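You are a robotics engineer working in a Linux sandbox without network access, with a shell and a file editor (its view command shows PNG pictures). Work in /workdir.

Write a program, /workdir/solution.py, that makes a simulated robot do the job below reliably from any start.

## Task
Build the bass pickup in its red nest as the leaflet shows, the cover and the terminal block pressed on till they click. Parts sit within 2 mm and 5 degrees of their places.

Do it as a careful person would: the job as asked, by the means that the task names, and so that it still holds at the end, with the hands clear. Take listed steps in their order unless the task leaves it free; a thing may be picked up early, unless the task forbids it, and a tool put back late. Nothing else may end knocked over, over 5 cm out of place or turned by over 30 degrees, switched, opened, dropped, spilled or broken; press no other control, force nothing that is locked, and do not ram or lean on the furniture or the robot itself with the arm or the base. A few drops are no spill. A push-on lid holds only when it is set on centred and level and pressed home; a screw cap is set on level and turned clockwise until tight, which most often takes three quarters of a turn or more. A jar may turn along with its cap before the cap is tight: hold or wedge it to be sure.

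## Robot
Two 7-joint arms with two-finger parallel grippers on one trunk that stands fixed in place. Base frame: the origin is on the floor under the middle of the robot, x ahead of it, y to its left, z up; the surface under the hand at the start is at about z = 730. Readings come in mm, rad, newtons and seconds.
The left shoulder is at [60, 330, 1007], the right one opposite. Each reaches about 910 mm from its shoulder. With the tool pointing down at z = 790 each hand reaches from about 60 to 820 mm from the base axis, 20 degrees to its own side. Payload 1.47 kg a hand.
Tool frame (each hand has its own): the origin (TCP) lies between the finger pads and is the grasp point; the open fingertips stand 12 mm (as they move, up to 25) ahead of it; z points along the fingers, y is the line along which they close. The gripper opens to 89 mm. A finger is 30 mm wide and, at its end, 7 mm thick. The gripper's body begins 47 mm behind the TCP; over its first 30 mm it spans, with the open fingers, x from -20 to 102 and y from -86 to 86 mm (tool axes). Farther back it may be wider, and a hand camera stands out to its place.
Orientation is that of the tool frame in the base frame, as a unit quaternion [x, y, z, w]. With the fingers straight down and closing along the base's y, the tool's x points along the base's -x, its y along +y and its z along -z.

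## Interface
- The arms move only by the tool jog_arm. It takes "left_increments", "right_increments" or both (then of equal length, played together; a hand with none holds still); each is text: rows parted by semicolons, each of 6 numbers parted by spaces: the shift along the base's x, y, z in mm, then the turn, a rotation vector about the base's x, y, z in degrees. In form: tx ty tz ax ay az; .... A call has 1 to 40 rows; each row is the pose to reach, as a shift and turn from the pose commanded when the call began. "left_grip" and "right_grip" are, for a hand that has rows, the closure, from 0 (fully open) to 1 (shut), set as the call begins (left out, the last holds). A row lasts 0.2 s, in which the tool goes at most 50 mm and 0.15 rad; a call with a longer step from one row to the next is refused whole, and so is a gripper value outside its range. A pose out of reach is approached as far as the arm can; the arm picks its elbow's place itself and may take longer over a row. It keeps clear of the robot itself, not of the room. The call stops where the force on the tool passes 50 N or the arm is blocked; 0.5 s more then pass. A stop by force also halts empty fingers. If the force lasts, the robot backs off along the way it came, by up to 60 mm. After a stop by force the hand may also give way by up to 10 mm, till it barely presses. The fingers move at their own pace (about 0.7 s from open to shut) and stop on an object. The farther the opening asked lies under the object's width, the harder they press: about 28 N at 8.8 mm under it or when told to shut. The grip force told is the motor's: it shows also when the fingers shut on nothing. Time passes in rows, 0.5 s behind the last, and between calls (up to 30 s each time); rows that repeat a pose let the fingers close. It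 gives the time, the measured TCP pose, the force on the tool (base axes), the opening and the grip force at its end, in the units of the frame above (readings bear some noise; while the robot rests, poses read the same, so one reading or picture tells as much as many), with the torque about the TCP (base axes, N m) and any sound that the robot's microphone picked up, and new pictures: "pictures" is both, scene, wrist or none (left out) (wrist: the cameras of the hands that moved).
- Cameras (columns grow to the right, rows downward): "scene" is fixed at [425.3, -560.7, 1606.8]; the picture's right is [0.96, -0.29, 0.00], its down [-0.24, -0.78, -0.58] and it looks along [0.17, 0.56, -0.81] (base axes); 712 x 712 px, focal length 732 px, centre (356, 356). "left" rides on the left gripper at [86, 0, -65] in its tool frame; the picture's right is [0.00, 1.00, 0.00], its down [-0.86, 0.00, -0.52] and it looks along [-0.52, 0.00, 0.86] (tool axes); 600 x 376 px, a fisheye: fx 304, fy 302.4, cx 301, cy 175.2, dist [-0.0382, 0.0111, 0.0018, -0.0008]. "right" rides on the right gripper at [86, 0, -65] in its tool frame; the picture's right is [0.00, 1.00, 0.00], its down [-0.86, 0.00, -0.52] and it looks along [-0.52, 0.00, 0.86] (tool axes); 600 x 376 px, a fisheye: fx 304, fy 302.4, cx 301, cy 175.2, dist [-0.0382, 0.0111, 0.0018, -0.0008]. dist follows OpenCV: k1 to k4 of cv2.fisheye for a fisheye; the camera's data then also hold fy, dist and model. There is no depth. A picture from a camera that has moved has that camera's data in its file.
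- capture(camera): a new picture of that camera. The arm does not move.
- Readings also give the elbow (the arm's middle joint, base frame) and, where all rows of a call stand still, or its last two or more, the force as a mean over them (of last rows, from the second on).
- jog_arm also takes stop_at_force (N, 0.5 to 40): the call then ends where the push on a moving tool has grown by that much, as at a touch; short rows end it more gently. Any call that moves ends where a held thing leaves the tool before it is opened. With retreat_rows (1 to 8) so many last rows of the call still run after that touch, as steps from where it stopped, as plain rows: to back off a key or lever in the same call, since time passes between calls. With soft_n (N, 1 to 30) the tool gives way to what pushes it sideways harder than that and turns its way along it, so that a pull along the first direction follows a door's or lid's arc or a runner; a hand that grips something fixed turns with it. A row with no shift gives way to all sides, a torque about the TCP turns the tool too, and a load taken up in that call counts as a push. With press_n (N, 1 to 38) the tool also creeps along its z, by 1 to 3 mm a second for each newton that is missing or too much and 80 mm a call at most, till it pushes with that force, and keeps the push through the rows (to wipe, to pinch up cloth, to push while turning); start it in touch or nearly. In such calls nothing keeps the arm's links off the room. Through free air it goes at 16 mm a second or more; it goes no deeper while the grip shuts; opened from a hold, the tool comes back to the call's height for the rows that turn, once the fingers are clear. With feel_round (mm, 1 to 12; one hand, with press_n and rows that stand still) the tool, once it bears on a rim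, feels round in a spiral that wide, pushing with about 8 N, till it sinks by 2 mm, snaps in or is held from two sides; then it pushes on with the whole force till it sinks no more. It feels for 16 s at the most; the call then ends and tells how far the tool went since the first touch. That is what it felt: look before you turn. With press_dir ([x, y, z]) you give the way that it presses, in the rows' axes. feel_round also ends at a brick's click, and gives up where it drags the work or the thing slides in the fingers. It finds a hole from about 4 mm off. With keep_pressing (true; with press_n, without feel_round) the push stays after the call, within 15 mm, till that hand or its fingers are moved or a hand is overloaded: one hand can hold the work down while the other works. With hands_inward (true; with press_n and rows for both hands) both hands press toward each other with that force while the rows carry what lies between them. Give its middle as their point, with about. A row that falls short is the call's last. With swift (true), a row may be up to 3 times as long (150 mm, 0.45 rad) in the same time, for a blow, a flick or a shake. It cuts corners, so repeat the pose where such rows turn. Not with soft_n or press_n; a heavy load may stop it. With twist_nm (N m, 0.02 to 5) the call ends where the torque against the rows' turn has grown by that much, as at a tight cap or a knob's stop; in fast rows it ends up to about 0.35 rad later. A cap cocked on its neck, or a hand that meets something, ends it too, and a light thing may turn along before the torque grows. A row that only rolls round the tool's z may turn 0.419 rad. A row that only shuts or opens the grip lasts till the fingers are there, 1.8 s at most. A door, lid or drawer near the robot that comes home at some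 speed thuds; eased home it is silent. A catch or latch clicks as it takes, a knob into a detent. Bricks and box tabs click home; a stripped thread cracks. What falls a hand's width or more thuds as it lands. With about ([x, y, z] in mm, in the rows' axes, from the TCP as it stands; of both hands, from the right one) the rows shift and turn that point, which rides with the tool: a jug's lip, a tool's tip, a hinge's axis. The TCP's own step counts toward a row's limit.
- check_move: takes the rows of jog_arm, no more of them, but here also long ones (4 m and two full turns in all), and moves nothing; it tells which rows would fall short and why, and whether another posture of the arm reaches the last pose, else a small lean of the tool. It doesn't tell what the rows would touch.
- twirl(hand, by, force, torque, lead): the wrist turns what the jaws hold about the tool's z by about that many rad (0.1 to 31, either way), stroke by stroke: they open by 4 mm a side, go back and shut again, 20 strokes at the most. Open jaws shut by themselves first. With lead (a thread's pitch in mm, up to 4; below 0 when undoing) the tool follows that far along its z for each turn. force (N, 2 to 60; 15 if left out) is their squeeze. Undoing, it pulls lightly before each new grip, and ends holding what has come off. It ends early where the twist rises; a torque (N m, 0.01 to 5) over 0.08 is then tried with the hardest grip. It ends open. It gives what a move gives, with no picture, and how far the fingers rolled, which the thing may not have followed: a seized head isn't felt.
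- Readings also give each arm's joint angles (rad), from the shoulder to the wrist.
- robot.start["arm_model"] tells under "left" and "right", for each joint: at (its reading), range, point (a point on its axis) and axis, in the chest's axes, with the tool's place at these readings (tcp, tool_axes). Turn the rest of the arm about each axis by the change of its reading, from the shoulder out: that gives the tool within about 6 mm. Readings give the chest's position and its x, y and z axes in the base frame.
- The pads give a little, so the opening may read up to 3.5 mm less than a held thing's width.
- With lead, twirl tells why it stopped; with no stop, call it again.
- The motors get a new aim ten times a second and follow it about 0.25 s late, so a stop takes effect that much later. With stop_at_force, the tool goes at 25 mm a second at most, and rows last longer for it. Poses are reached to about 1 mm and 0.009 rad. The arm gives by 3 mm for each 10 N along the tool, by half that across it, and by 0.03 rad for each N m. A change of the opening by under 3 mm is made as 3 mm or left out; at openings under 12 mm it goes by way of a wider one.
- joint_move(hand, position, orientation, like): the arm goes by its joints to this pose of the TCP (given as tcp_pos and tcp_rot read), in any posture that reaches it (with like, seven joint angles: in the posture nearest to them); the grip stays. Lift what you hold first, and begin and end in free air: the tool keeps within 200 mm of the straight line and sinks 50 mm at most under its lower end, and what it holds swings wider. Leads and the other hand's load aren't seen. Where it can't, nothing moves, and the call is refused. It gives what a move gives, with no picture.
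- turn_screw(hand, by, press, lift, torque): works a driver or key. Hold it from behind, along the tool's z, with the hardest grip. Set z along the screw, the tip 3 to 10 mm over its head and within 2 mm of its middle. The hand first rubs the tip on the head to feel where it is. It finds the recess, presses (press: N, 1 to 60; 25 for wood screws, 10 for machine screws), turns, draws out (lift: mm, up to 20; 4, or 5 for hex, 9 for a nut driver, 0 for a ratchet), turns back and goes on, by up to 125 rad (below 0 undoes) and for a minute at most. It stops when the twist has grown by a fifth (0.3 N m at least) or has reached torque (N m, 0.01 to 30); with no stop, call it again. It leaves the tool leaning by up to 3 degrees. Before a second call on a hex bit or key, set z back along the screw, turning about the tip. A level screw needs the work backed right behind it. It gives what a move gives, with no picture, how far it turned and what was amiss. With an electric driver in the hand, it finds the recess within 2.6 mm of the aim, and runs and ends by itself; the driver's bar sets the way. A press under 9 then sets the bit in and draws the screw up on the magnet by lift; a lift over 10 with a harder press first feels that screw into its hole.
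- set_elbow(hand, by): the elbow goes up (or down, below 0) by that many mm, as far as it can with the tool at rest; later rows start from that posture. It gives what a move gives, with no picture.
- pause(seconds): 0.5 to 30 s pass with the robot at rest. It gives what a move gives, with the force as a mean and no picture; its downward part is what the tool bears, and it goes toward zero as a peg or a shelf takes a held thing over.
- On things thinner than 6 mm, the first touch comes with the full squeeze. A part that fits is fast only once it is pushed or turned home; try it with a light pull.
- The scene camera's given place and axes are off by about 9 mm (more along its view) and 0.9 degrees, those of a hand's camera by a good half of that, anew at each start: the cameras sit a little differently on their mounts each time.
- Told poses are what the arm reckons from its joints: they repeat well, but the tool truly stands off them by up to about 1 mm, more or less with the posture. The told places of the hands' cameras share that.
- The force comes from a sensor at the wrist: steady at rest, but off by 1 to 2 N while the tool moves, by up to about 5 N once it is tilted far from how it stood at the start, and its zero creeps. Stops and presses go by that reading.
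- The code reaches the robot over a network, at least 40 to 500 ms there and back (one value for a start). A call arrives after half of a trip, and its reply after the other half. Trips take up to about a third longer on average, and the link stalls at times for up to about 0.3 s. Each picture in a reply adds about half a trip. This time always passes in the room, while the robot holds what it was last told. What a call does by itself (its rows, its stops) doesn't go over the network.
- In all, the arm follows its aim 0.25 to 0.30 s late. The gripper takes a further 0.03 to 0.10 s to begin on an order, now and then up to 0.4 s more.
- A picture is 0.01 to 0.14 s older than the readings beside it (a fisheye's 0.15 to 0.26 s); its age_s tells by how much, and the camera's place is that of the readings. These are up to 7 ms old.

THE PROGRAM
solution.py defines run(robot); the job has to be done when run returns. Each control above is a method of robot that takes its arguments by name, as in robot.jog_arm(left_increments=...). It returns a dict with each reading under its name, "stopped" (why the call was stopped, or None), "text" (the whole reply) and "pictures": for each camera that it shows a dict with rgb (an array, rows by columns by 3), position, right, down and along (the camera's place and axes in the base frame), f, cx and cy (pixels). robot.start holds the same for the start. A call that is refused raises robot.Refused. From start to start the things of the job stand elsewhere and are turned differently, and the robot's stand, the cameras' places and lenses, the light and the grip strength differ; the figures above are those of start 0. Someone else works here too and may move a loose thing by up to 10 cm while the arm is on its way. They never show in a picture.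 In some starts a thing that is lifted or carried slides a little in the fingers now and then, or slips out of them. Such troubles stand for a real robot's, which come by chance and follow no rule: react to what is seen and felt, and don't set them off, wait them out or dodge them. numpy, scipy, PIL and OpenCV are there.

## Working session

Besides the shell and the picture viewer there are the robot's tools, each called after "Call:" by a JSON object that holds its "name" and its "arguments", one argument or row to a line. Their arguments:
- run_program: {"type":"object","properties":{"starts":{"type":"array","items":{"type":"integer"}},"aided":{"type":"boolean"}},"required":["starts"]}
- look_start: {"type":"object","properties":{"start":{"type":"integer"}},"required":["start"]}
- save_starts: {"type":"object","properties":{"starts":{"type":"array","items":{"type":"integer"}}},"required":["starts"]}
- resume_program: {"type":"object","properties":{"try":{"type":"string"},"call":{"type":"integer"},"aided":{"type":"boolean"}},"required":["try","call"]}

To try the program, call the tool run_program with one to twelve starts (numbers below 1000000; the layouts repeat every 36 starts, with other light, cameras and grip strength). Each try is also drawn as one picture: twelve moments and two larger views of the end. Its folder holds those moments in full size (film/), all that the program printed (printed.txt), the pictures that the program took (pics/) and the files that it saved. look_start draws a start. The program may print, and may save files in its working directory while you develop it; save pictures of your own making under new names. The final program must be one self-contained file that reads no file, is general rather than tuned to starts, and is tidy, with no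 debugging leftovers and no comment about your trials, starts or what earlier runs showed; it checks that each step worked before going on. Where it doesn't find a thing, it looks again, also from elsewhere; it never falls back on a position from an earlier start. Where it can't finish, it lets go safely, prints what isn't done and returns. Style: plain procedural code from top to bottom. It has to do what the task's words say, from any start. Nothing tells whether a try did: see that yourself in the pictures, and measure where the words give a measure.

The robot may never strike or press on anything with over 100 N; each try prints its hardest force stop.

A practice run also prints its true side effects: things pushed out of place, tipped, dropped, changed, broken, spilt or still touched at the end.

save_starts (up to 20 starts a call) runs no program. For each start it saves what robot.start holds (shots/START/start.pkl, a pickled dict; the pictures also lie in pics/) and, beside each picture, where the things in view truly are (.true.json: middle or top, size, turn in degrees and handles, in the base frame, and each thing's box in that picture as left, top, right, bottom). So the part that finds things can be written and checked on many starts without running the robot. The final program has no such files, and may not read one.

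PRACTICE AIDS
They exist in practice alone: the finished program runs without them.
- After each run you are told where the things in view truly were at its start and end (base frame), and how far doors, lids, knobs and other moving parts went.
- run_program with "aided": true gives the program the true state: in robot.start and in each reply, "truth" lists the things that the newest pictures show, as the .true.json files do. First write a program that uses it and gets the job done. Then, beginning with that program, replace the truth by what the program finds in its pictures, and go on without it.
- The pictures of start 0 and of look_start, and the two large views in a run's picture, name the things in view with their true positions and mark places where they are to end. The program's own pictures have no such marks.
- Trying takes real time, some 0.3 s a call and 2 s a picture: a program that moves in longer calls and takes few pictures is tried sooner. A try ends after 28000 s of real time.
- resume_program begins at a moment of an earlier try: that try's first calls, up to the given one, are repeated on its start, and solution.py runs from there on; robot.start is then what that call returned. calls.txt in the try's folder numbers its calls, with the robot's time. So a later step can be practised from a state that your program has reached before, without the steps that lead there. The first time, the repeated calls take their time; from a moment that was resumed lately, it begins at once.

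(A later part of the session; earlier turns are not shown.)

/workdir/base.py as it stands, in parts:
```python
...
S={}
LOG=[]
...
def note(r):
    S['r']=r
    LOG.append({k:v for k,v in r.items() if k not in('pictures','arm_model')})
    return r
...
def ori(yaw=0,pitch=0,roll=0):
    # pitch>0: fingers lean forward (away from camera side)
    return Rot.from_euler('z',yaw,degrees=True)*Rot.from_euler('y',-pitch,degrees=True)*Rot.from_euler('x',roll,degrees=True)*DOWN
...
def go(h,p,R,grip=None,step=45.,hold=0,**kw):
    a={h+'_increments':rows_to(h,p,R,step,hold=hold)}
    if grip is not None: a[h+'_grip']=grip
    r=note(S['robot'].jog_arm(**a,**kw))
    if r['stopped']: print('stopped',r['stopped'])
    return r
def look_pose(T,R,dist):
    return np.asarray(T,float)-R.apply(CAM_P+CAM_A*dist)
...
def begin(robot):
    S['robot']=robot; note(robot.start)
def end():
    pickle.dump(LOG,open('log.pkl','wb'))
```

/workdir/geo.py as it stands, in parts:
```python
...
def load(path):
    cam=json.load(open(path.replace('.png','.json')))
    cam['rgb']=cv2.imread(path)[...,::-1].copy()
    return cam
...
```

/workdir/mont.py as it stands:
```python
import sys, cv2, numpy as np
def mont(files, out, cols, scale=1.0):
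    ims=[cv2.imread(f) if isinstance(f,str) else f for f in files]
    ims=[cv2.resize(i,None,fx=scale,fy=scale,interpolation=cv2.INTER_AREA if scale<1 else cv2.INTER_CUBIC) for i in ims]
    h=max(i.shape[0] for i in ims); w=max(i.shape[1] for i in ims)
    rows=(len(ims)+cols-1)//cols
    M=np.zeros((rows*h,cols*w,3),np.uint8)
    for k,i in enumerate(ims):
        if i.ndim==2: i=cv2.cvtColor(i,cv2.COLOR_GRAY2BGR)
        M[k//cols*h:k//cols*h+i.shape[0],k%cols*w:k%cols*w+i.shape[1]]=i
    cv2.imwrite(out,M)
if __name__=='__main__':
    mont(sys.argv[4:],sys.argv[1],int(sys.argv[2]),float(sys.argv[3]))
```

View /workdir/v/a.png

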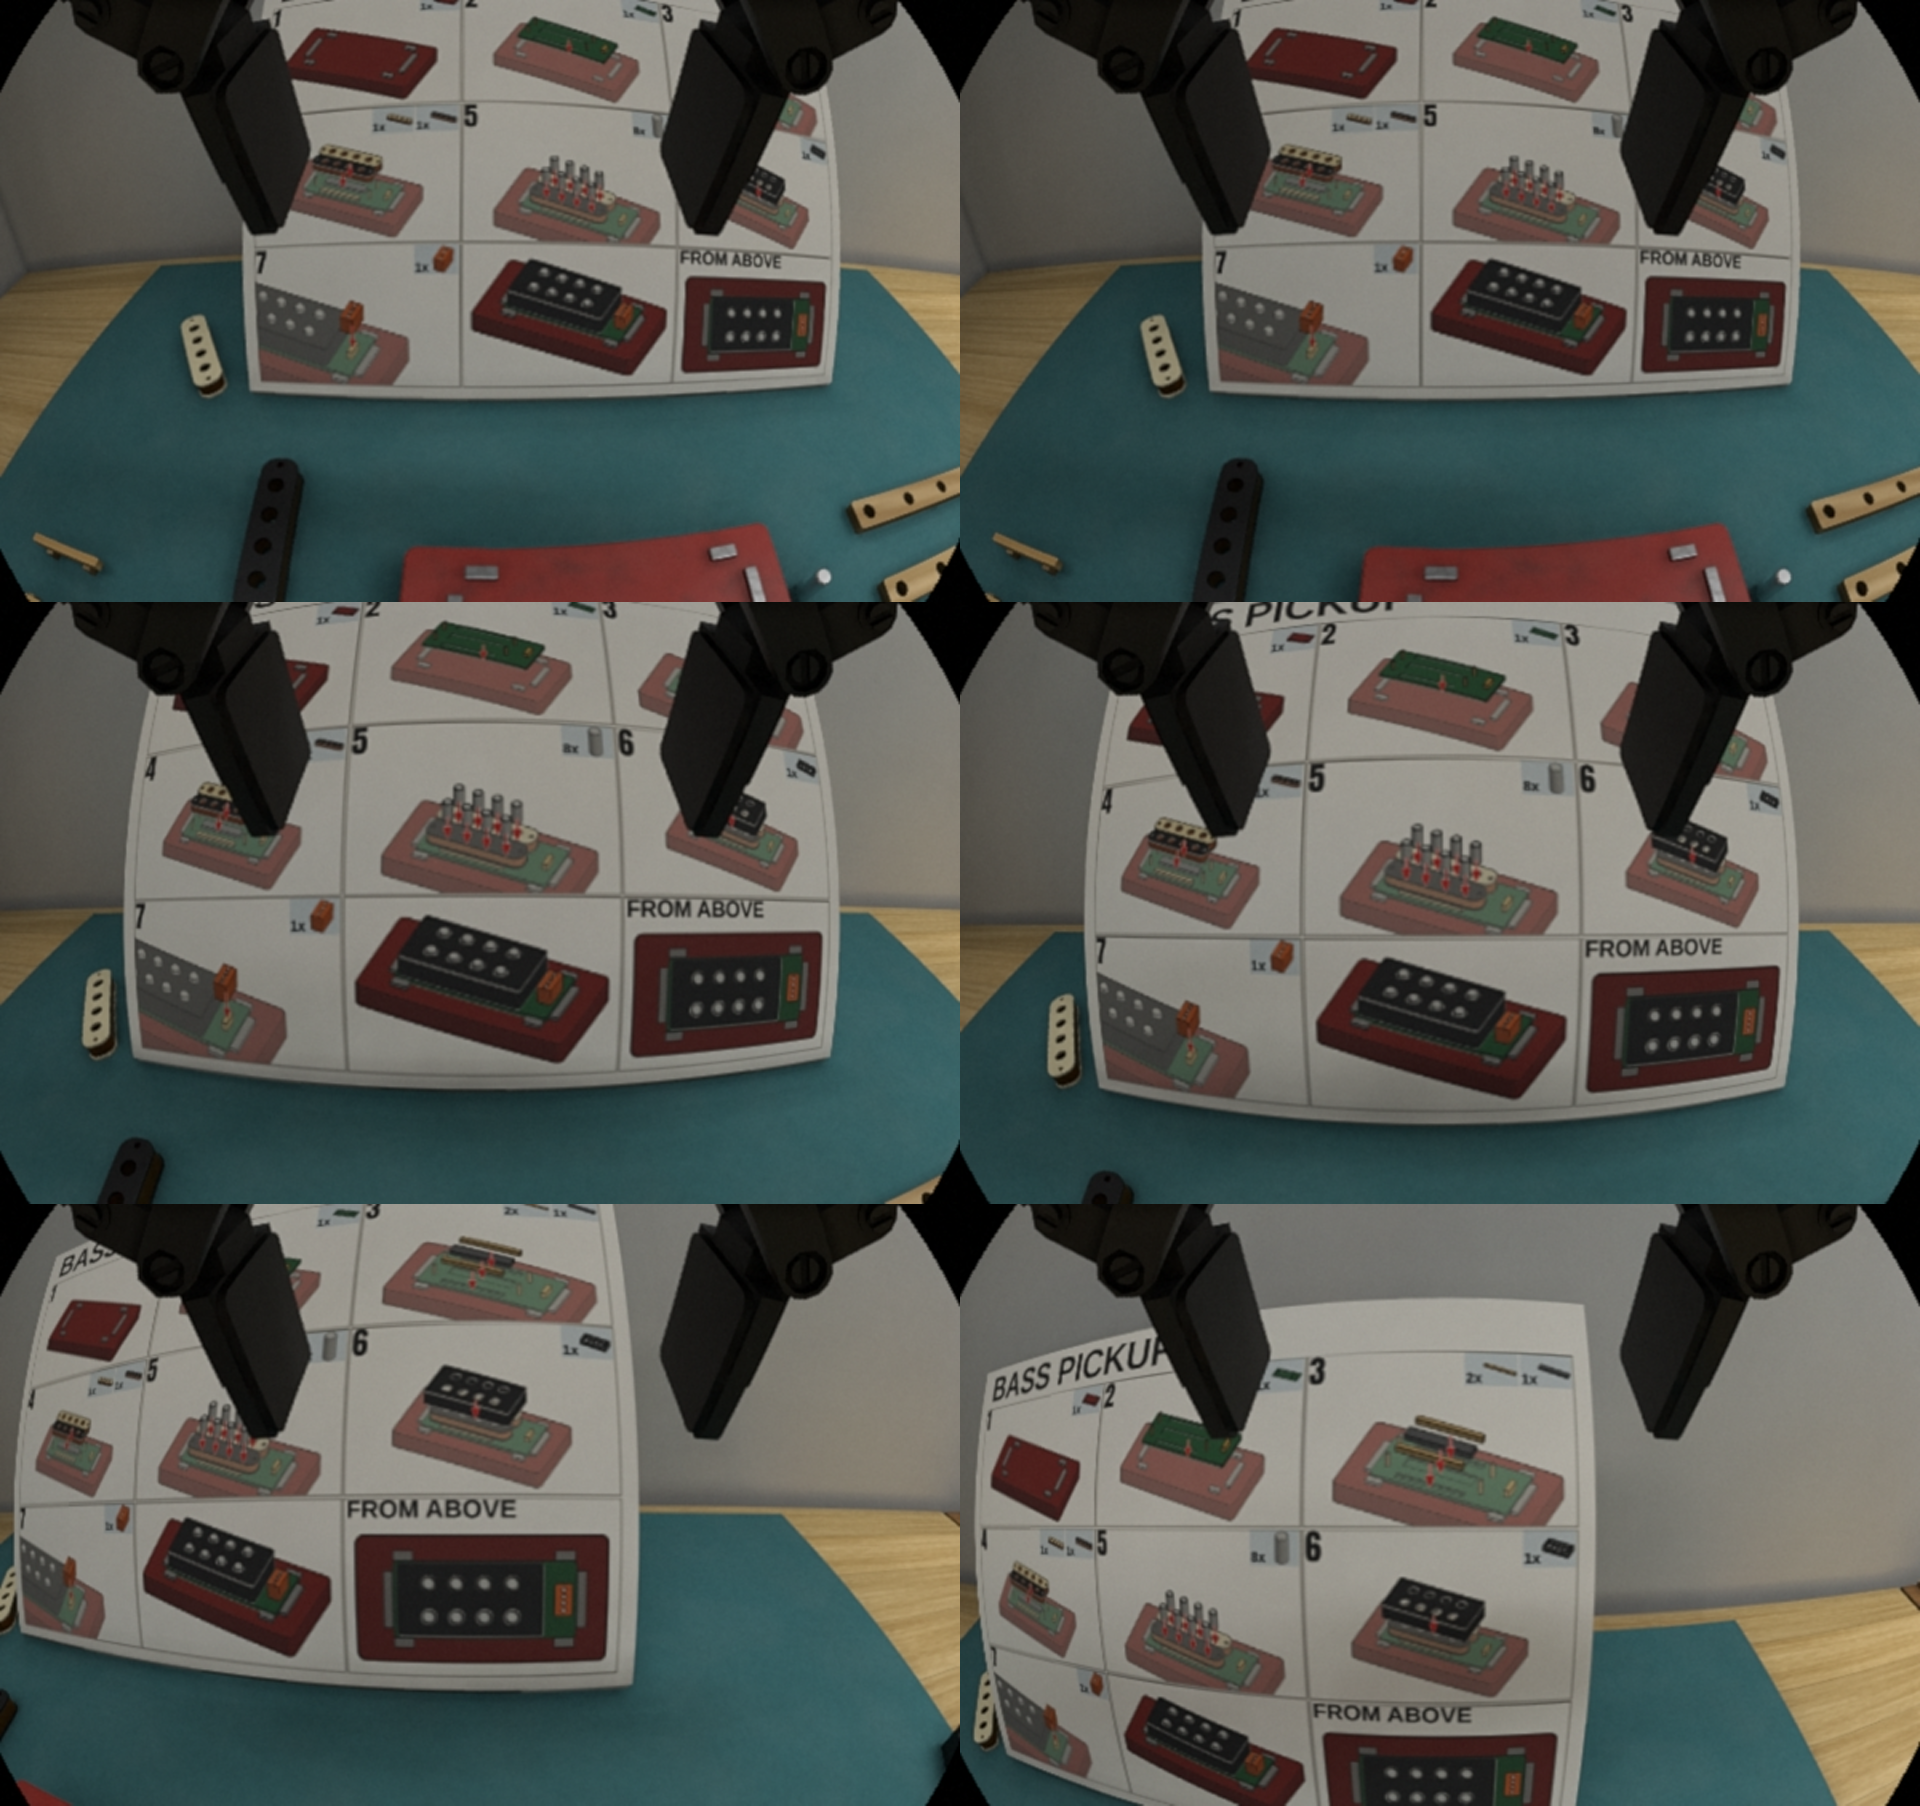

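```bash
cd /workdir; python3 - <<'E'
from geo import *
from mont import mont
import glob
d='runs/004_start9/pics/'
def crop(f,x0,y0,x1,y1,s,g=1.6):
    im=cv2.imread(d+f)[::-1,::-1][y0:y1,x0:x1]
    im=np.clip(im.astype(float)*g,0,255).astype(np.uint8)
    return cv2.resize(im,None,fx=s,fy=s,interpolation=cv2.INTER_LANCZOS4)
mont([crop('005_right.png',90,175,220,290,5),crop('005_right.png',270,185,400,300,5),crop('008_right.png',260,190,390,305,5),crop('009_right.png',220,100,382,215,4),crop('006_right.png',80,110,210,200,5),crop('006_right.png',230,110,392,210,4)],'v/a.png',3,1)
mont([np.clip(cv2.imread(d+f)[::-1,::-1]*1.5,0,255).astype(np.uint8) for f in ['010_right.png','012_right.png','015_right.png','018_right.png','021_left.png','024_left.png']],'v/b.png',2,1.6)
E
```

```text
(no output)
```

View /workdir/v/a.png

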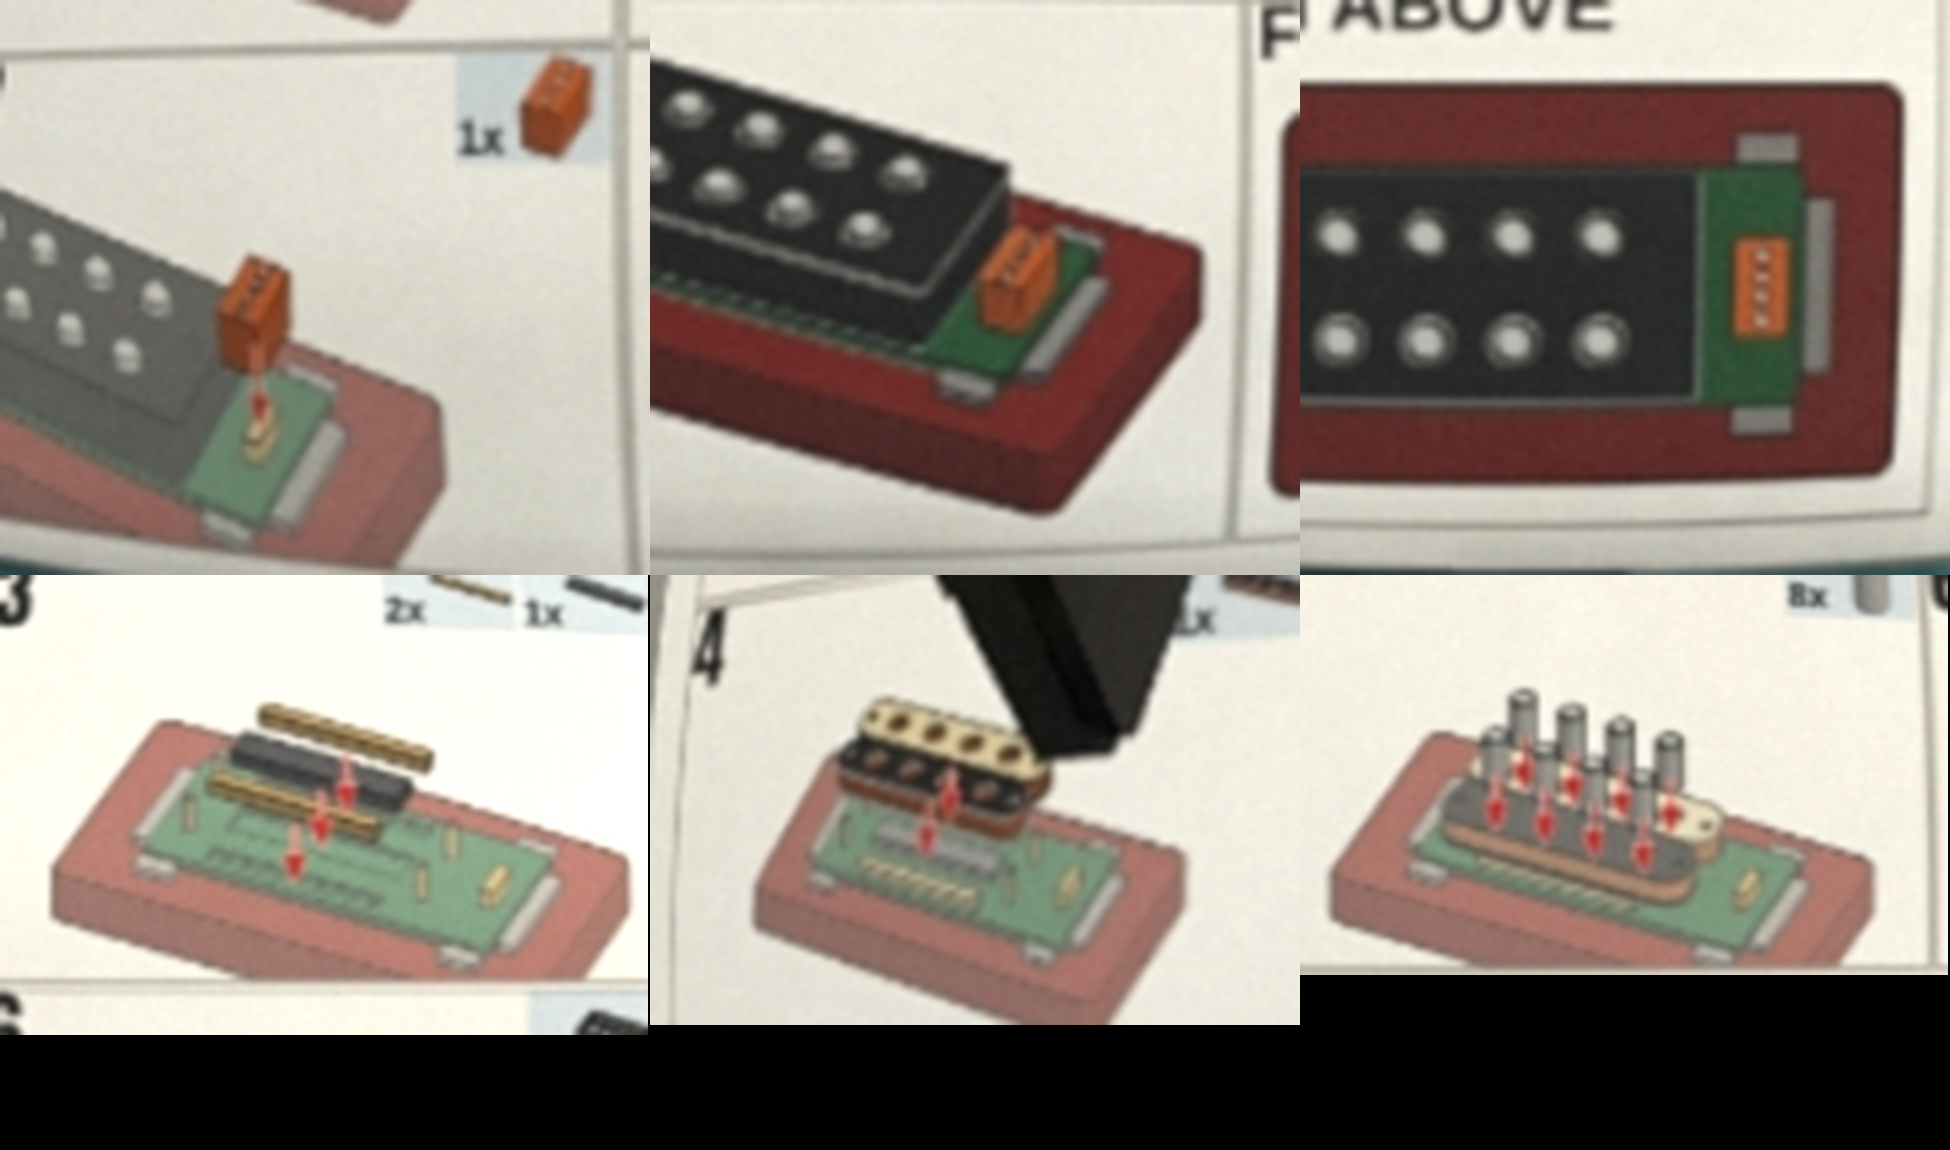

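View /workdir/v/b.png

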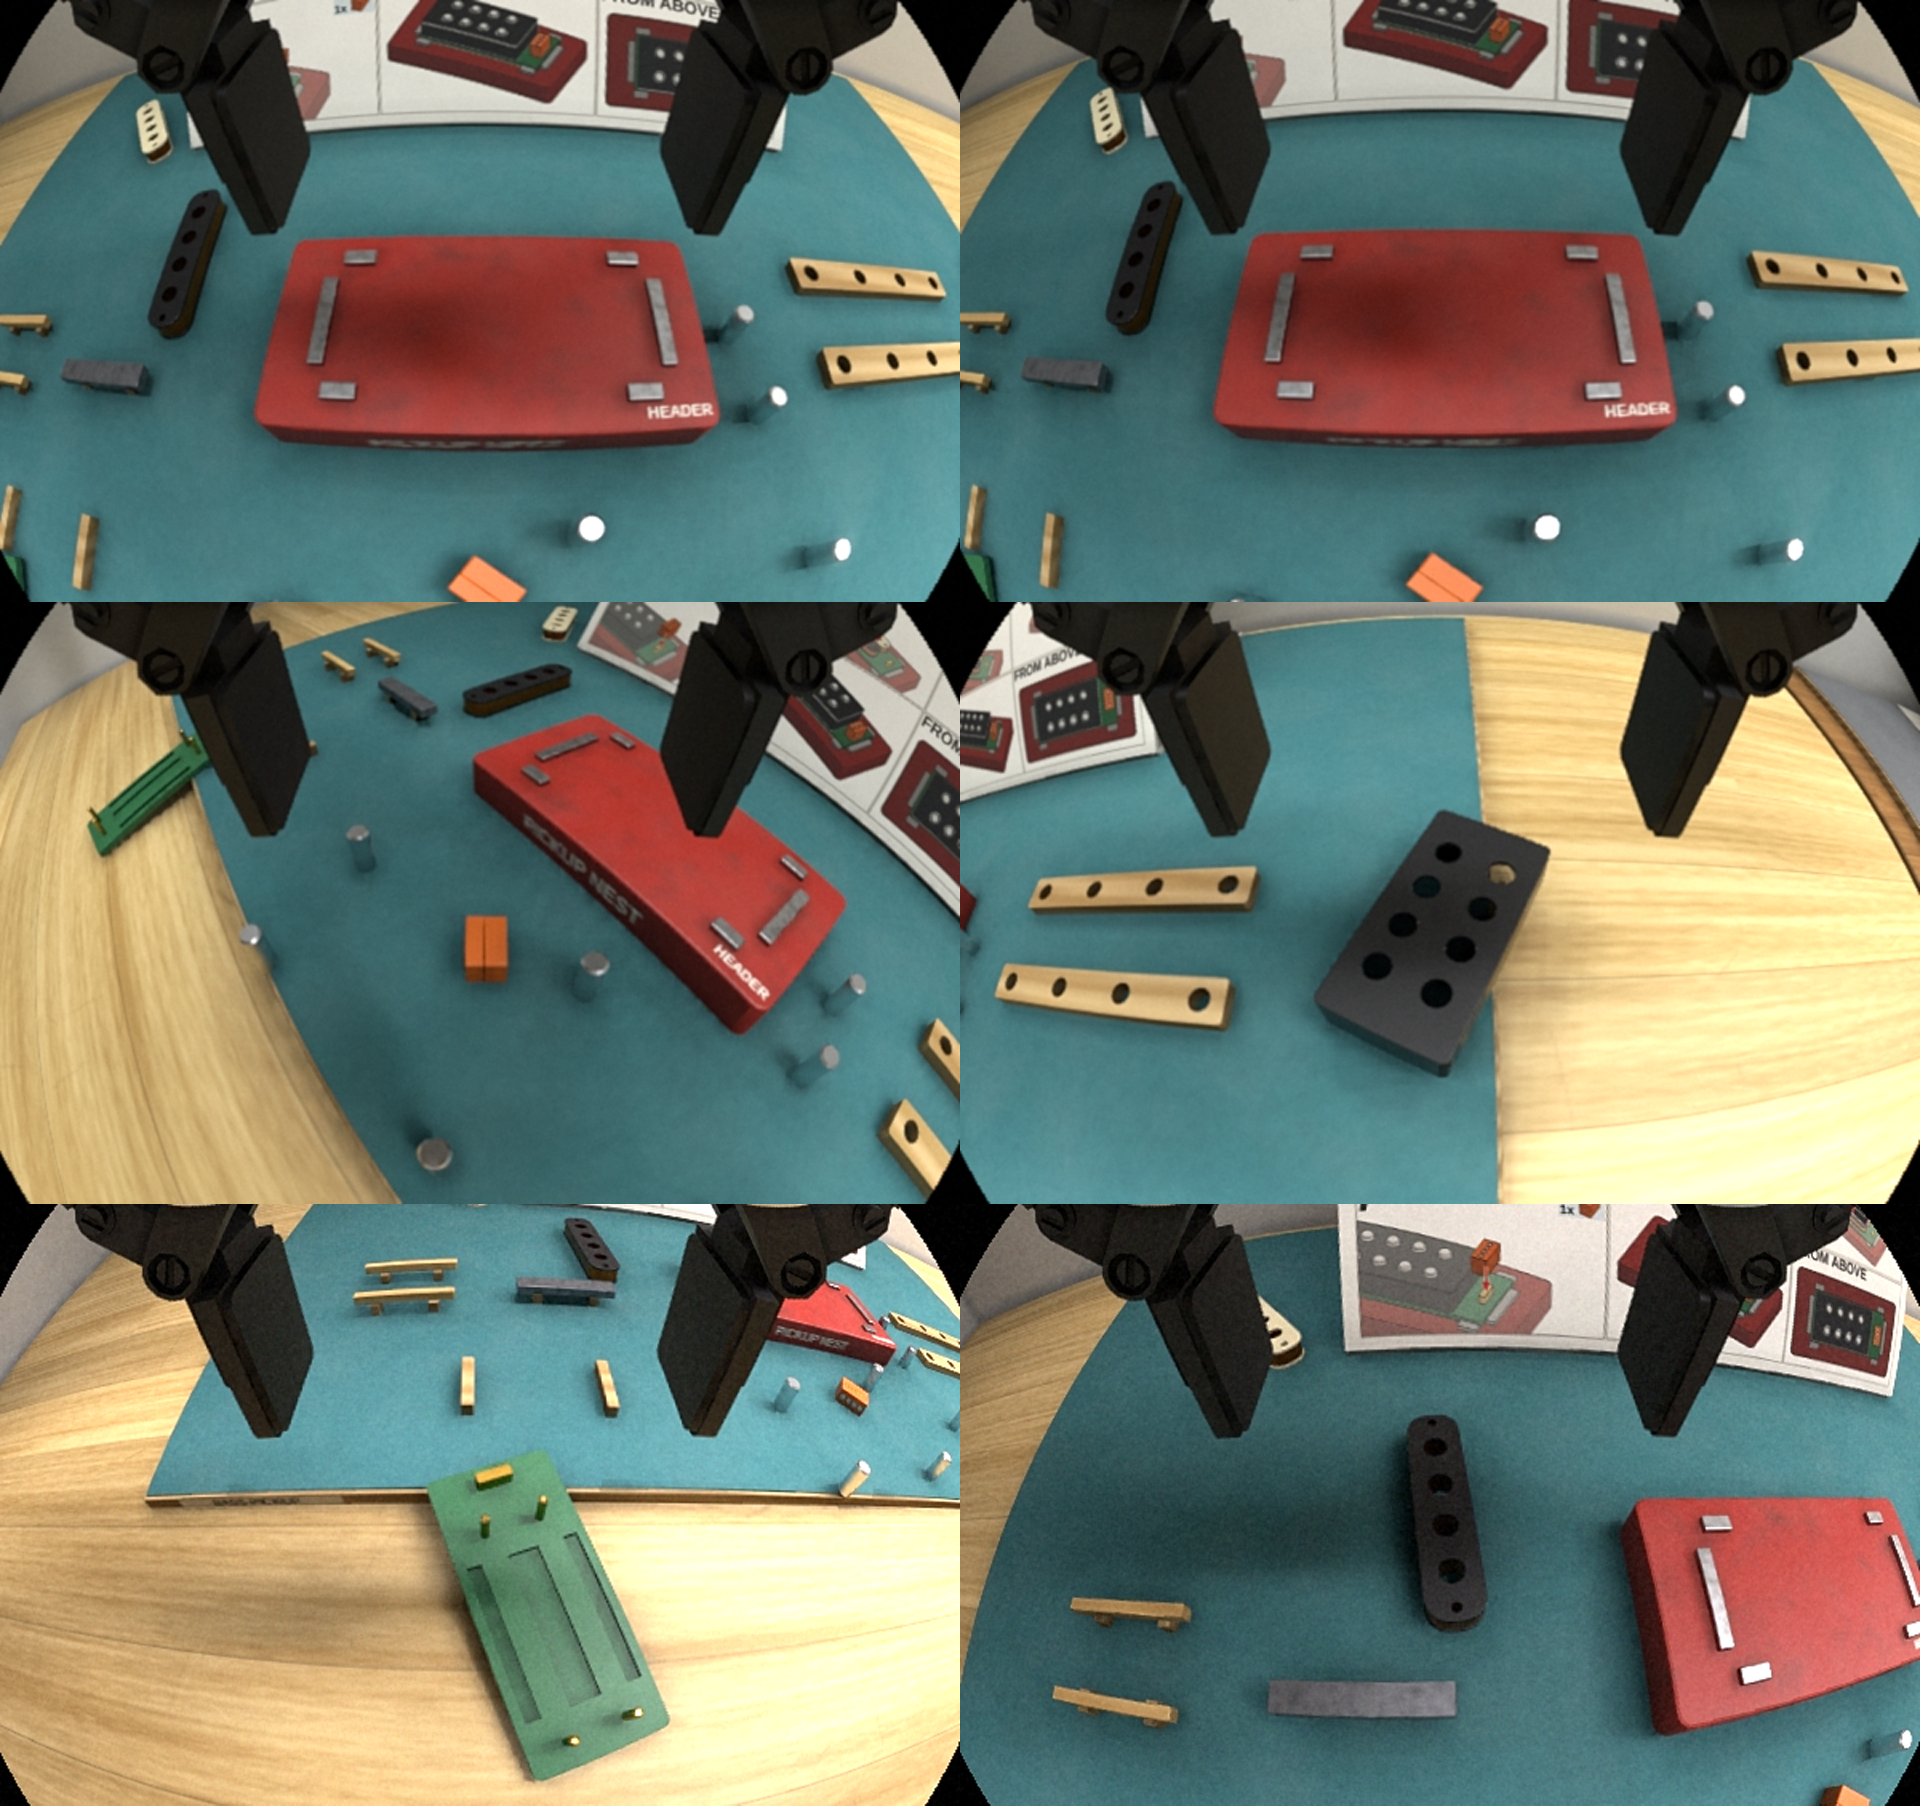

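```bash
cd /workdir; python3 - <<'E'
from geo import *
import glob
np.set_printoptions(precision=4,suppress=True,linewidth=200)
for s in (0,1,2,3,9,36):
    d=pickle.load(open(f'shots/{s}/start.pkl','rb'))
    for h in ('left','right'):
        c=d['pictures'][h]; R=Rot.from_quat(d[h+'_tcp_rot']); p=np.array(d[h+'_tcp_pos'])
        print(s,h,R.inv().apply(c['position']-p),R.inv().apply(c['along']),R.inv().apply(c['right']),c['f'],c['fy'],c['cx'],c['cy'],c['dist'])
for f in sorted(glob.glob('runs/004_start9/pics/01[0-3]*.json')): print(f,open(f).read()[:160])
L=pickle.load(open('runs/004_start9/log.pkl','rb'))
for r in L[7:13]: print(r['right_tcp_pos'],r['right_tcp_rot'],r['right_joint angles'],r['right_force'],[l for l in r['text'].split('\n') if 'reach' in l or 'allow' in l])
print([k for k in L[5]])
E
```

```text
0 left [ 86.7  -0.8 -64.1] [-0.5163 -0.0009  0.8564] [0.0003 1.     0.0013] 304.0 302.4 301.0 175.2 [-0.0382  0.0111  0.0018 -0.0008]
0 right [ 86.8      0.6308 -65.3989] [-0.5166 -0.0016  0.8563] [-0.0006  1.      0.0015] 304.0 302.4 301.0 175.2 [-0.0382  0.0111  0.0018 -0.0008]
1 left [ 86.599    0.5732 -63.8   ] [-0.5168  0.0003  0.8561] [-0.0009  1.     -0.0008] 304.0 302.4 301.0 175.2 [-0.0382  0.0111  0.0018 -0.0008]
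1 right [ 85.6002  -0.0288 -64.9   ] [-0.5165 -0.0007  0.8562] [-0.0015  1.      0.    ] 304.0 302.4 301.0 175.2 [-0.0382  0.0111  0.0018 -0.0008]
2 left [ 85.7  -0.7 -63.7] [-0.5174  0.0018  0.8558] [ 0.      1.     -0.0021] 304.0 302.4 301.0 175.2 [-0.0382  0.0111  0.0018 -0.0008]
2 right [ 87.4998   0.175  -65.1   ] [-0.5171  0.001   0.8559] [-0.0013  1.     -0.002 ] 304.0 302.4 301.0 175.2 [-0.0382  0.0111  0.0018 -0.0008]
3 left [ 85.4  -0.5 -63.9] [-0.5183 -0.0001  0.8552] [-0.0002  1.      0.0001] 304.0 302.4 301.0 175.2 [-0.0382  0.0111  0.0018 -0.0008]
3 right [ 86.7694  -0.5    -65.3737] [-0.5181 -0.0003  0.8553] [0.0005 1.     0.0007] 304.0 302.4 301.0 175.2 [-0.0382  0.0111  0.0018 -0.0008]
9 left [ 86.9   0.5 -63.8] [-0.5166 -0.0004  0.8562] [-0.0002  1.      0.0003] 304.0 302.4 301.0 175.2 [-0.0382  0.0111  0.0018 -0.0008]
9 right [ 85.3685  -0.6709 -65.2709] [-0.5164 -0.0001  0.8563] [-0.0001  1.      0.    ] 304.0 302.4 301.0 175.2 [-0.0382  0.0111  0.0018 -0.0008]
36 left [ 85.6718   0.2    -64.1715] [-0.5173 -0.0013  0.8558] [0.0014 1.     0.0023] 304.0 302.4 301.0 175.2 [-0.0382  0.0111  0.0018 -0.0008]
36 right [ 86.9692  -0.3439 -65.1747] [-0.5175 -0.0014  0.8556] [0.0016 1.     0.0025] 304.0 302.4 301.0 175.2 [-0.0382  0.0111  0.0018 -0.0008]
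runs/004_start9/pics/010_right.json {"position": [603.0, -74.7, 923.0], "right": [-0.0027, 1.0, -0.0006], "down": [0.8572, 0.0026, 0.515], "along": [0.515, 0.0008, -0.8572], "f": 304.0, "cx": 301.
runs/004_start9/pics/012_right.json {"position": [611.3, -75.0, 926.4], "right": [-0.0031, 1.0, 0.0013], "down": [0.8838, 0.0021, 0.4681], "along": [0.468, 0.0025, -0.8838], "f": 304.0, "cx": 301.
runs/004_start9/pics/013_right.json {"position": [611.4, -74.9, 926.3], "right": [-0.003, 1.0, 0.0005], "down": [0.8831, 0.0024, 0.4693], "along": [0.4693, 0.0018, -0.8831], "f": 304.0, "cx": 301.
[854.6, -211.7, 1003.1] [0.001, 0.97, 0.001, 0.244] [3.056, -1.297, -1.504, 0.476, -1.691, 1.391, -2.74] [-0.1, -0.2, -0.5] ['right hand out of reach, approached as far as the arm can: row 3 (row 3: joint 1 at its end (1 is at the shoulder); short by 11.0 mm and 0.0 rad)', "right joints allow a turn about the tool's z of: [5.76, -0.349]"]
[688.6, -74.1, 857.5] [-0.002, 1.0, 0.0, -0.001] [2.96, -1.414, -1.527, 1.007, -1.459, 1.693, -2.309] [-0.1, 0.1, 0.0] ["right joints allow a turn about the tool's z of: [5.411, -0.698]"]
[693.0, -74.4, 856.5] [-0.002, 1.0, 0.001, -0.028] [3.053, -1.415, -1.536, 0.834, -1.438, 1.742, -2.384] [0.1, -0.1, 0.2] ['right hand out of reach, approached as far as the arm can: row 1 (row 1: joint 1 at its end (1 is at the shoulder); short by 5.0 mm and 0.052 rad)', "right joints allow a turn about the tool's z of: [5.411, -0.524]"]
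[592.3, -75.3, 840.3] [-0.001, 0.999, 0.0, 0.041] [2.618, -1.367, -1.546, 1.677, -1.44, 1.539, -1.986] [0.1, -0.2, 0.0] ["right joints allow a turn about the tool's z of: [5.061, -1.047]"]
[597.0, -84.2, 840.3] [-0.454, 0.89, 0.019, 0.04] [2.569, -1.442, -1.497, 1.682, -1.45, 1.541, -2.965] [-0.1, -0.3, -0.1] ["right joints allow a turn about the tool's z of: [6.109, 0.0]"]
[595.0, -68.1, 840.1] [0.309, 0.95, -0.013, 0.043] [2.686, -1.332, -1.58, 1.614, -1.421, 1.569, -1.358] [-0.2, -0.2, -0.1] ["right joints allow a turn about the tool's z of: [4.712, -1.571]"]
['stopped', 'text', 'time_s', 'left_tcp_pos', 'left_tcp_rot', 'left_force', 'left_torque', 'left_width', 'left_gripper_force', 'left_joint angles', 'left_elbow', 'right_tcp_pos', 'right_tcp_rot', 'right_force', 'right_torque', 'right_width', 'right_gripper_force', 'right_joint angles', 'right_elbow', 'right hand out of reach, approached as far as the arm can', "right joints allow a turn about the tool's z of", 'chest position', 'chest axes', 'truth']
```

```bash
cd /workdir; python3 - <<'E'
import re
s=open('base.py').read()
s=s.replace("""    LOG.append({k:v for k,v in r.items() if k not in('pictures','arm_model')})""","""    LOG.append({k:v for k,v in r.items() if k not in('arm_model',)}); LOG[-1]['tag']=S.get('tag')""")
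open('base.py','w').write(s)
E
cat > ex.py <<'E'
def find(name):
    return [t for t in S['truth'].values() if t['name']==name]
def upd(r):
    for t in r.get('truth',[]):
        if t['name']!='pole piece': S['truth'][t['name']]=t
def show(h,r):
    print(S['tag'],r[h+'_tcp_pos'],r[h+'_joint angles'],r[h+'_elbow'],[l for l in r['text'].split('\n') if 'reach' in l],r['time_s'])
def view(h,T,yaw,pitch,dist,grip=None):
    R=ori(yaw,pitch)
    p=look_pose(T,R,dist)
    if p[2]<805: p=look_pose(T,R,dist+(805-p[2])/0.75)
    r=go(h,p,R,hold=2,pictures='wrist',grip=grip); upd(r); show(h,r)
def run(robot):
    begin(robot); S['truth']={}; upd(robot.start); S['tag']='jm'
    t0=time.time()
    go('left',[400,400,1050],ori())
    r=note(robot.joint_move(hand='right',position=[520,-250,950],orientation=[0,1,0,0],like=[-0.5,0.4,0.5,1.8,0.2,1.4,0])); show('right',r); print(r['text'])
    h='right'; N=[650,-25,758]
    S['tag']='nest'
    for yaw,pitch,dist in ((0,0,260),(0,0,180),(0,-25,200),(45,0,190),(90,0,190),(-45,0,190),(-90,0,190),(0,20,200)):
        view(h,N,yaw,pitch,dist)
    S['tag']='plate'
    for yaw,pitch,dist in ((0,0,220),(0,0,160),(0,-28,160),(80,0,170),(-80,0,170),(0,25,170)):
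        view(h,find('pickup baseplate')[0]['centre'],yaw,pitch,dist)
    S['tag']='cover'
    for yaw,pitch,dist in ((0,0,220),(0,-28,170),(80,0,180),(-75,0,180),(-75,20,180)):
        view(h,find('pickup cover')[0]['centre'],yaw,pitch,dist)
    S['tag']='block'
    for yaw,pitch,dist in ((0,0,200),(0,20,150),(90,20,150),(-90,20,150)):
        view(h,find('terminal block')[0]['centre'],yaw,pitch,dist)
    S['tag']='rack'
    view(h,[670,-270,745],0,0,200); view(h,[670,-270,745],-70,0,200)
    S['tag']='finger'
    go(h,[380,-380,900],ori())
    for g in (0,0.3,0.6,0.75,0.9,1.0):
        r=go(h,[380,-380,830],ori(),grip=g,hold=5,pictures='wrist'); print(g,r['right_width'],r['right_gripper_force'])
    S['tag']='touch'
    for g in (1.0,0.88,0.7,0.35,0):
        r=go(h,[380,-380,765],ori(),grip=g,hold=4)
        r=go(h,[380,-380,735],ori(),step=1,stop_at_force=3); print(g,r['right_width'],r['right_tcp_pos'],r['right_force'],r['time_s'])
        r=note(robot.pause(seconds=0.5)); print('   ',r['right_tcp_pos'],r['right_force'])
    print(r['text'])
    go(h,[400,-380,1000],ori())
    h='left'; S['tag']='jm'
    r=note(robot.joint_move(hand=h,position=[520,250,950],orientation=[0,1,0,0],like=[-0.5,0.4,0.5,1.8,0.2,1.4,0])); show(h,r)
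    S['tag']='nest'
    for yaw,pitch,dist in ((0,0,260),(0,0,180),(-60,0,190),(60,0,190)):
        view(h,N,yaw,pitch,dist)
    S['tag']='black'
    for yaw,pitch,dist in ((0,0,200),(0,20,160),(-70,20,160)):
        view(h,find('black coil bobbin')[0]['centre'],yaw,pitch,dist)
    S['tag']='cream'
    for yaw,pitch,dist in ((0,0,200),(-30,20,160),(50,25,160)):
        view(h,find('cream coil bobbin')[0]['centre'],yaw,pitch,dist)
    S['tag']='bars'
    for yaw,pitch,dist in ((0,0,200),(0,25,160),(90,0,170),(-90,0,170)):
        view(h,[635,215,751],yaw,pitch,dist)
    S['tag']='finger'
    go(h,[380,380,900],ori())
    for g in (0,0.3,0.6,0.75,0.9,1.0):
        r=go(h,[380,380,830],ori(),grip=g,hold=5,pictures='wrist'); print(g,r['left_width'])
    print(time.time()-t0)
    end()
E
cat base.py ex.py > solution.py
```

```text
(no output)
```

Call:
{"name": "run_program", "arguments": {
  "starts": [10],
  "aided": true
}}

```text
start 10: the program ran to its end; ended at 195 s after 72 calls; force stops 0; side effects: none; picture: runs/005_start10/film.png
truly, at the start (base frame, mm): pickup baseplate middle [510.0, 1.0, 750.0], turned -97.0 degrees; bar magnet middle [627.0, 165.0, 751.0], turned -90.0 degrees; maple spacer middle [617.0, 265.0, 751.0], turned -90.0 degrees; maple spacer middle [657.0, 265.0, 751.0], turned -90.0 degrees; black coil bobbin middle [764.0, 98.0, 746.0], turned -97.0 degrees; cream coil bobbin middle [779.0, 258.0, 746.0], turned -120.0 degrees; pole piece middle [719.0, -171.0, 751.0], turned -121.0 degrees; pole piece middle [666.0, -410.0, 751.0], turned -109.0 degrees; pole piece middle [726.0, 20.0, 751.0], turned -145.0 degrees; pole piece middle [743.0, -283.0, 751.0], turned 142.0 degrees; pole piece middle [583.0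, 114.0, 751.0], turned -102.0 degrees; pole piece middle [660.0, -383.0, 751.0], turned 31.0 degrees; pole piece middle [623.0, -361.0, 751.0], turned -70.0 degrees; pole piece middle [562.0, -377.0, 751.0], turned 88.0 degrees; pickup cover middle [494.0, -217.0, 750.0], turned 16.0 degrees; terminal block middle [665.0, -190.0, 746.0], turned -178.0 degrees
truly, at the end (base frame, mm): pickup baseplate middle [510.0, 1.0, 750.0], turned -97.0 degrees; bar magnet middle [627.0, 165.0, 751.0], turned -90.0 degrees; maple spacer middle [617.0, 265.0, 751.0], turned -90.0 degrees; maple spacer middle [657.0, 265.0, 751.0], turned -90.0 degrees; black coil bobbin middle [764.0, 98.0, 746.0], turned -97.0 degrees; cream coil bobbin middle [779.0, 258.0, 746.0], turned -120.0 degrees; pole piece middle [719.0, -171.0, 751.0], turned -121.0 degrees; pole piece middle [666.0, -410.0, 751.0], turned -109.0 degrees; pole piece middle [726.0, 20.0, 751.0], turned -145.0 degrees; pole piece middle [743.0, -283.0, 751.0], turned 142.0 degrees; pole piece middle [583.0, 114.0, 751.0], turned -102.0 degrees; pole piece middle [660.0, -383.0, 751.0], turned 31.0 degrees; pole piece middle [623.0, -361.0, 751.0], turned -70.0 degrees; pole piece middle [562.0, -377.0, 751.0], turned 88.0 degrees; pickup cover middle [494.0, -217.0, 750.0], turned 16.0 degrees; terminal block middle [665.0, -190.0, 746.0], turned -178.0 degrees
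angles: [-1.847, 1.689, 1.52, 2.637, -1.67, 1.649, -2.353]
right_elbow: [31.1, -623.9, 969.9]
chest position: [0.1, 0.2, 1006.9]
chest axes: [[1.0, 0.0, 0.0], [0.0, 1.0, 0.0], [0.0, 0.0, 1.0]]
jm [520.5, 249.0, 950.6] [-0.986, 1.494, 2.018, 1.958, -1.314, 1.946, -2.101] [260.1, 546.0, 1052.0] [] 137.4
nest [601.0, -24.4, 914.8] [-0.086, 1.372, 1.744, 1.159, -1.459, 1.812, -2.039] [349.0, 303.1, 1073.9] [] 140.1
nest [643.4, -25.2, 847.7] [-0.009, 1.445, 1.637, 0.988, -1.501, 1.693, -2.154] [350.9, 280.0, 1046.9] [] 141.8
nest [644.1, -15.7, 854.5] [-0.035, 1.454, 1.674, 1.012, -1.522, 1.719, -3.056] [351.9, 288.0, 1047.0] ['left hand out of reach, approached as far as the arm can: row 8 (row 8: joint 7 at its end (1 is at the shoulder); short by 2.0 mm and 0.14 rad)'] 144.4
nest [643.6, -35.7, 855.5] [0.052, 1.438, 1.646, 0.908, -1.504, 1.714, -1.127] [346.9, 263.3, 1050.0] [] 149.4
black [733.3, 83.5, 851.9] [0.187, 1.426, 1.564, 0.333, -1.513, 1.703, -2.499] [335.1, 223.9, 1048.9] ['left hand out of reach, approached as far as the arm can: row 8 (row 8: the arm is stretched; short by 20.0 mm and 0.122 rad)'] 152.0
black [742.6, 98.3, 815.8] [-0.375, 1.487, 1.538, 1.309, -1.77, 1.36, -2.171] [351.1, 388.1, 1030.0] [] 154.1
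black [751.4, 110.3, 816.0] [-0.456, 1.562, 1.6, 1.262, -1.599, 1.253, -3.06] [346.0, 412.0, 1011.2] ['left hand out of reach, approached as far as the arm can: row 6 (row 6: joint 7 at its end (1 is at the shoulder); short by 2.0 mm and 0.087 rad)'] 157.1
cream [761.2, 256.8, 850.8] [-0.305, 1.403, 1.527, 0.745, -1.424, 1.66, -2.698] [352.2, 367.1, 1054.0] [] 160.5
cream [760.1, 269.2, 815.0] [-0.759, 1.543, 1.578, 1.391, -1.581, 1.239, -3.023] [307.9, 494.0, 1016.0] [] 162.8
cream [761.4, 236.8, 813.1] [-0.422, 1.419, 1.457, 1.229, -1.826, 1.562, -1.464] [345.8, 400.9, 1044.9] [] 166.3
bars [618.6, 214.8, 857.2] [-0.773, 1.438, 1.703, 1.665, -1.422, 1.689, -2.231] [303.9, 495.0, 1051.9] [] 169.1
bars [606.9, 215.1, 817.5] [-1.044, 1.487, 1.588, 2.152, -1.894, 1.353, -1.984] [252.1, 556.2, 1031.9] [] 171.2
bars [635.3, 213.5, 831.3] [-0.726, 1.525, 1.71, 1.604, -1.518, 1.709, -0.686] [313.0, 485.1, 1028.0] [] 175.0
bars [635.5, 215.6, 831.9] [-0.73, 1.548, 1.731, 1.607, -1.539, 1.73, -3.06] [313.0, 486.2, 1022.1] ['left hand out of reach, approached as far as the arm can: row 18 (row 18: joint 7 at its end (1 is at the shoulder); short by 0.0 mm and 0.087 rad)'] 179.6
0 89.0
0.3 62.1
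0.6 35.8
0.75 22.1
0.9 8.0
1.0 0.0
295.400283575058
```

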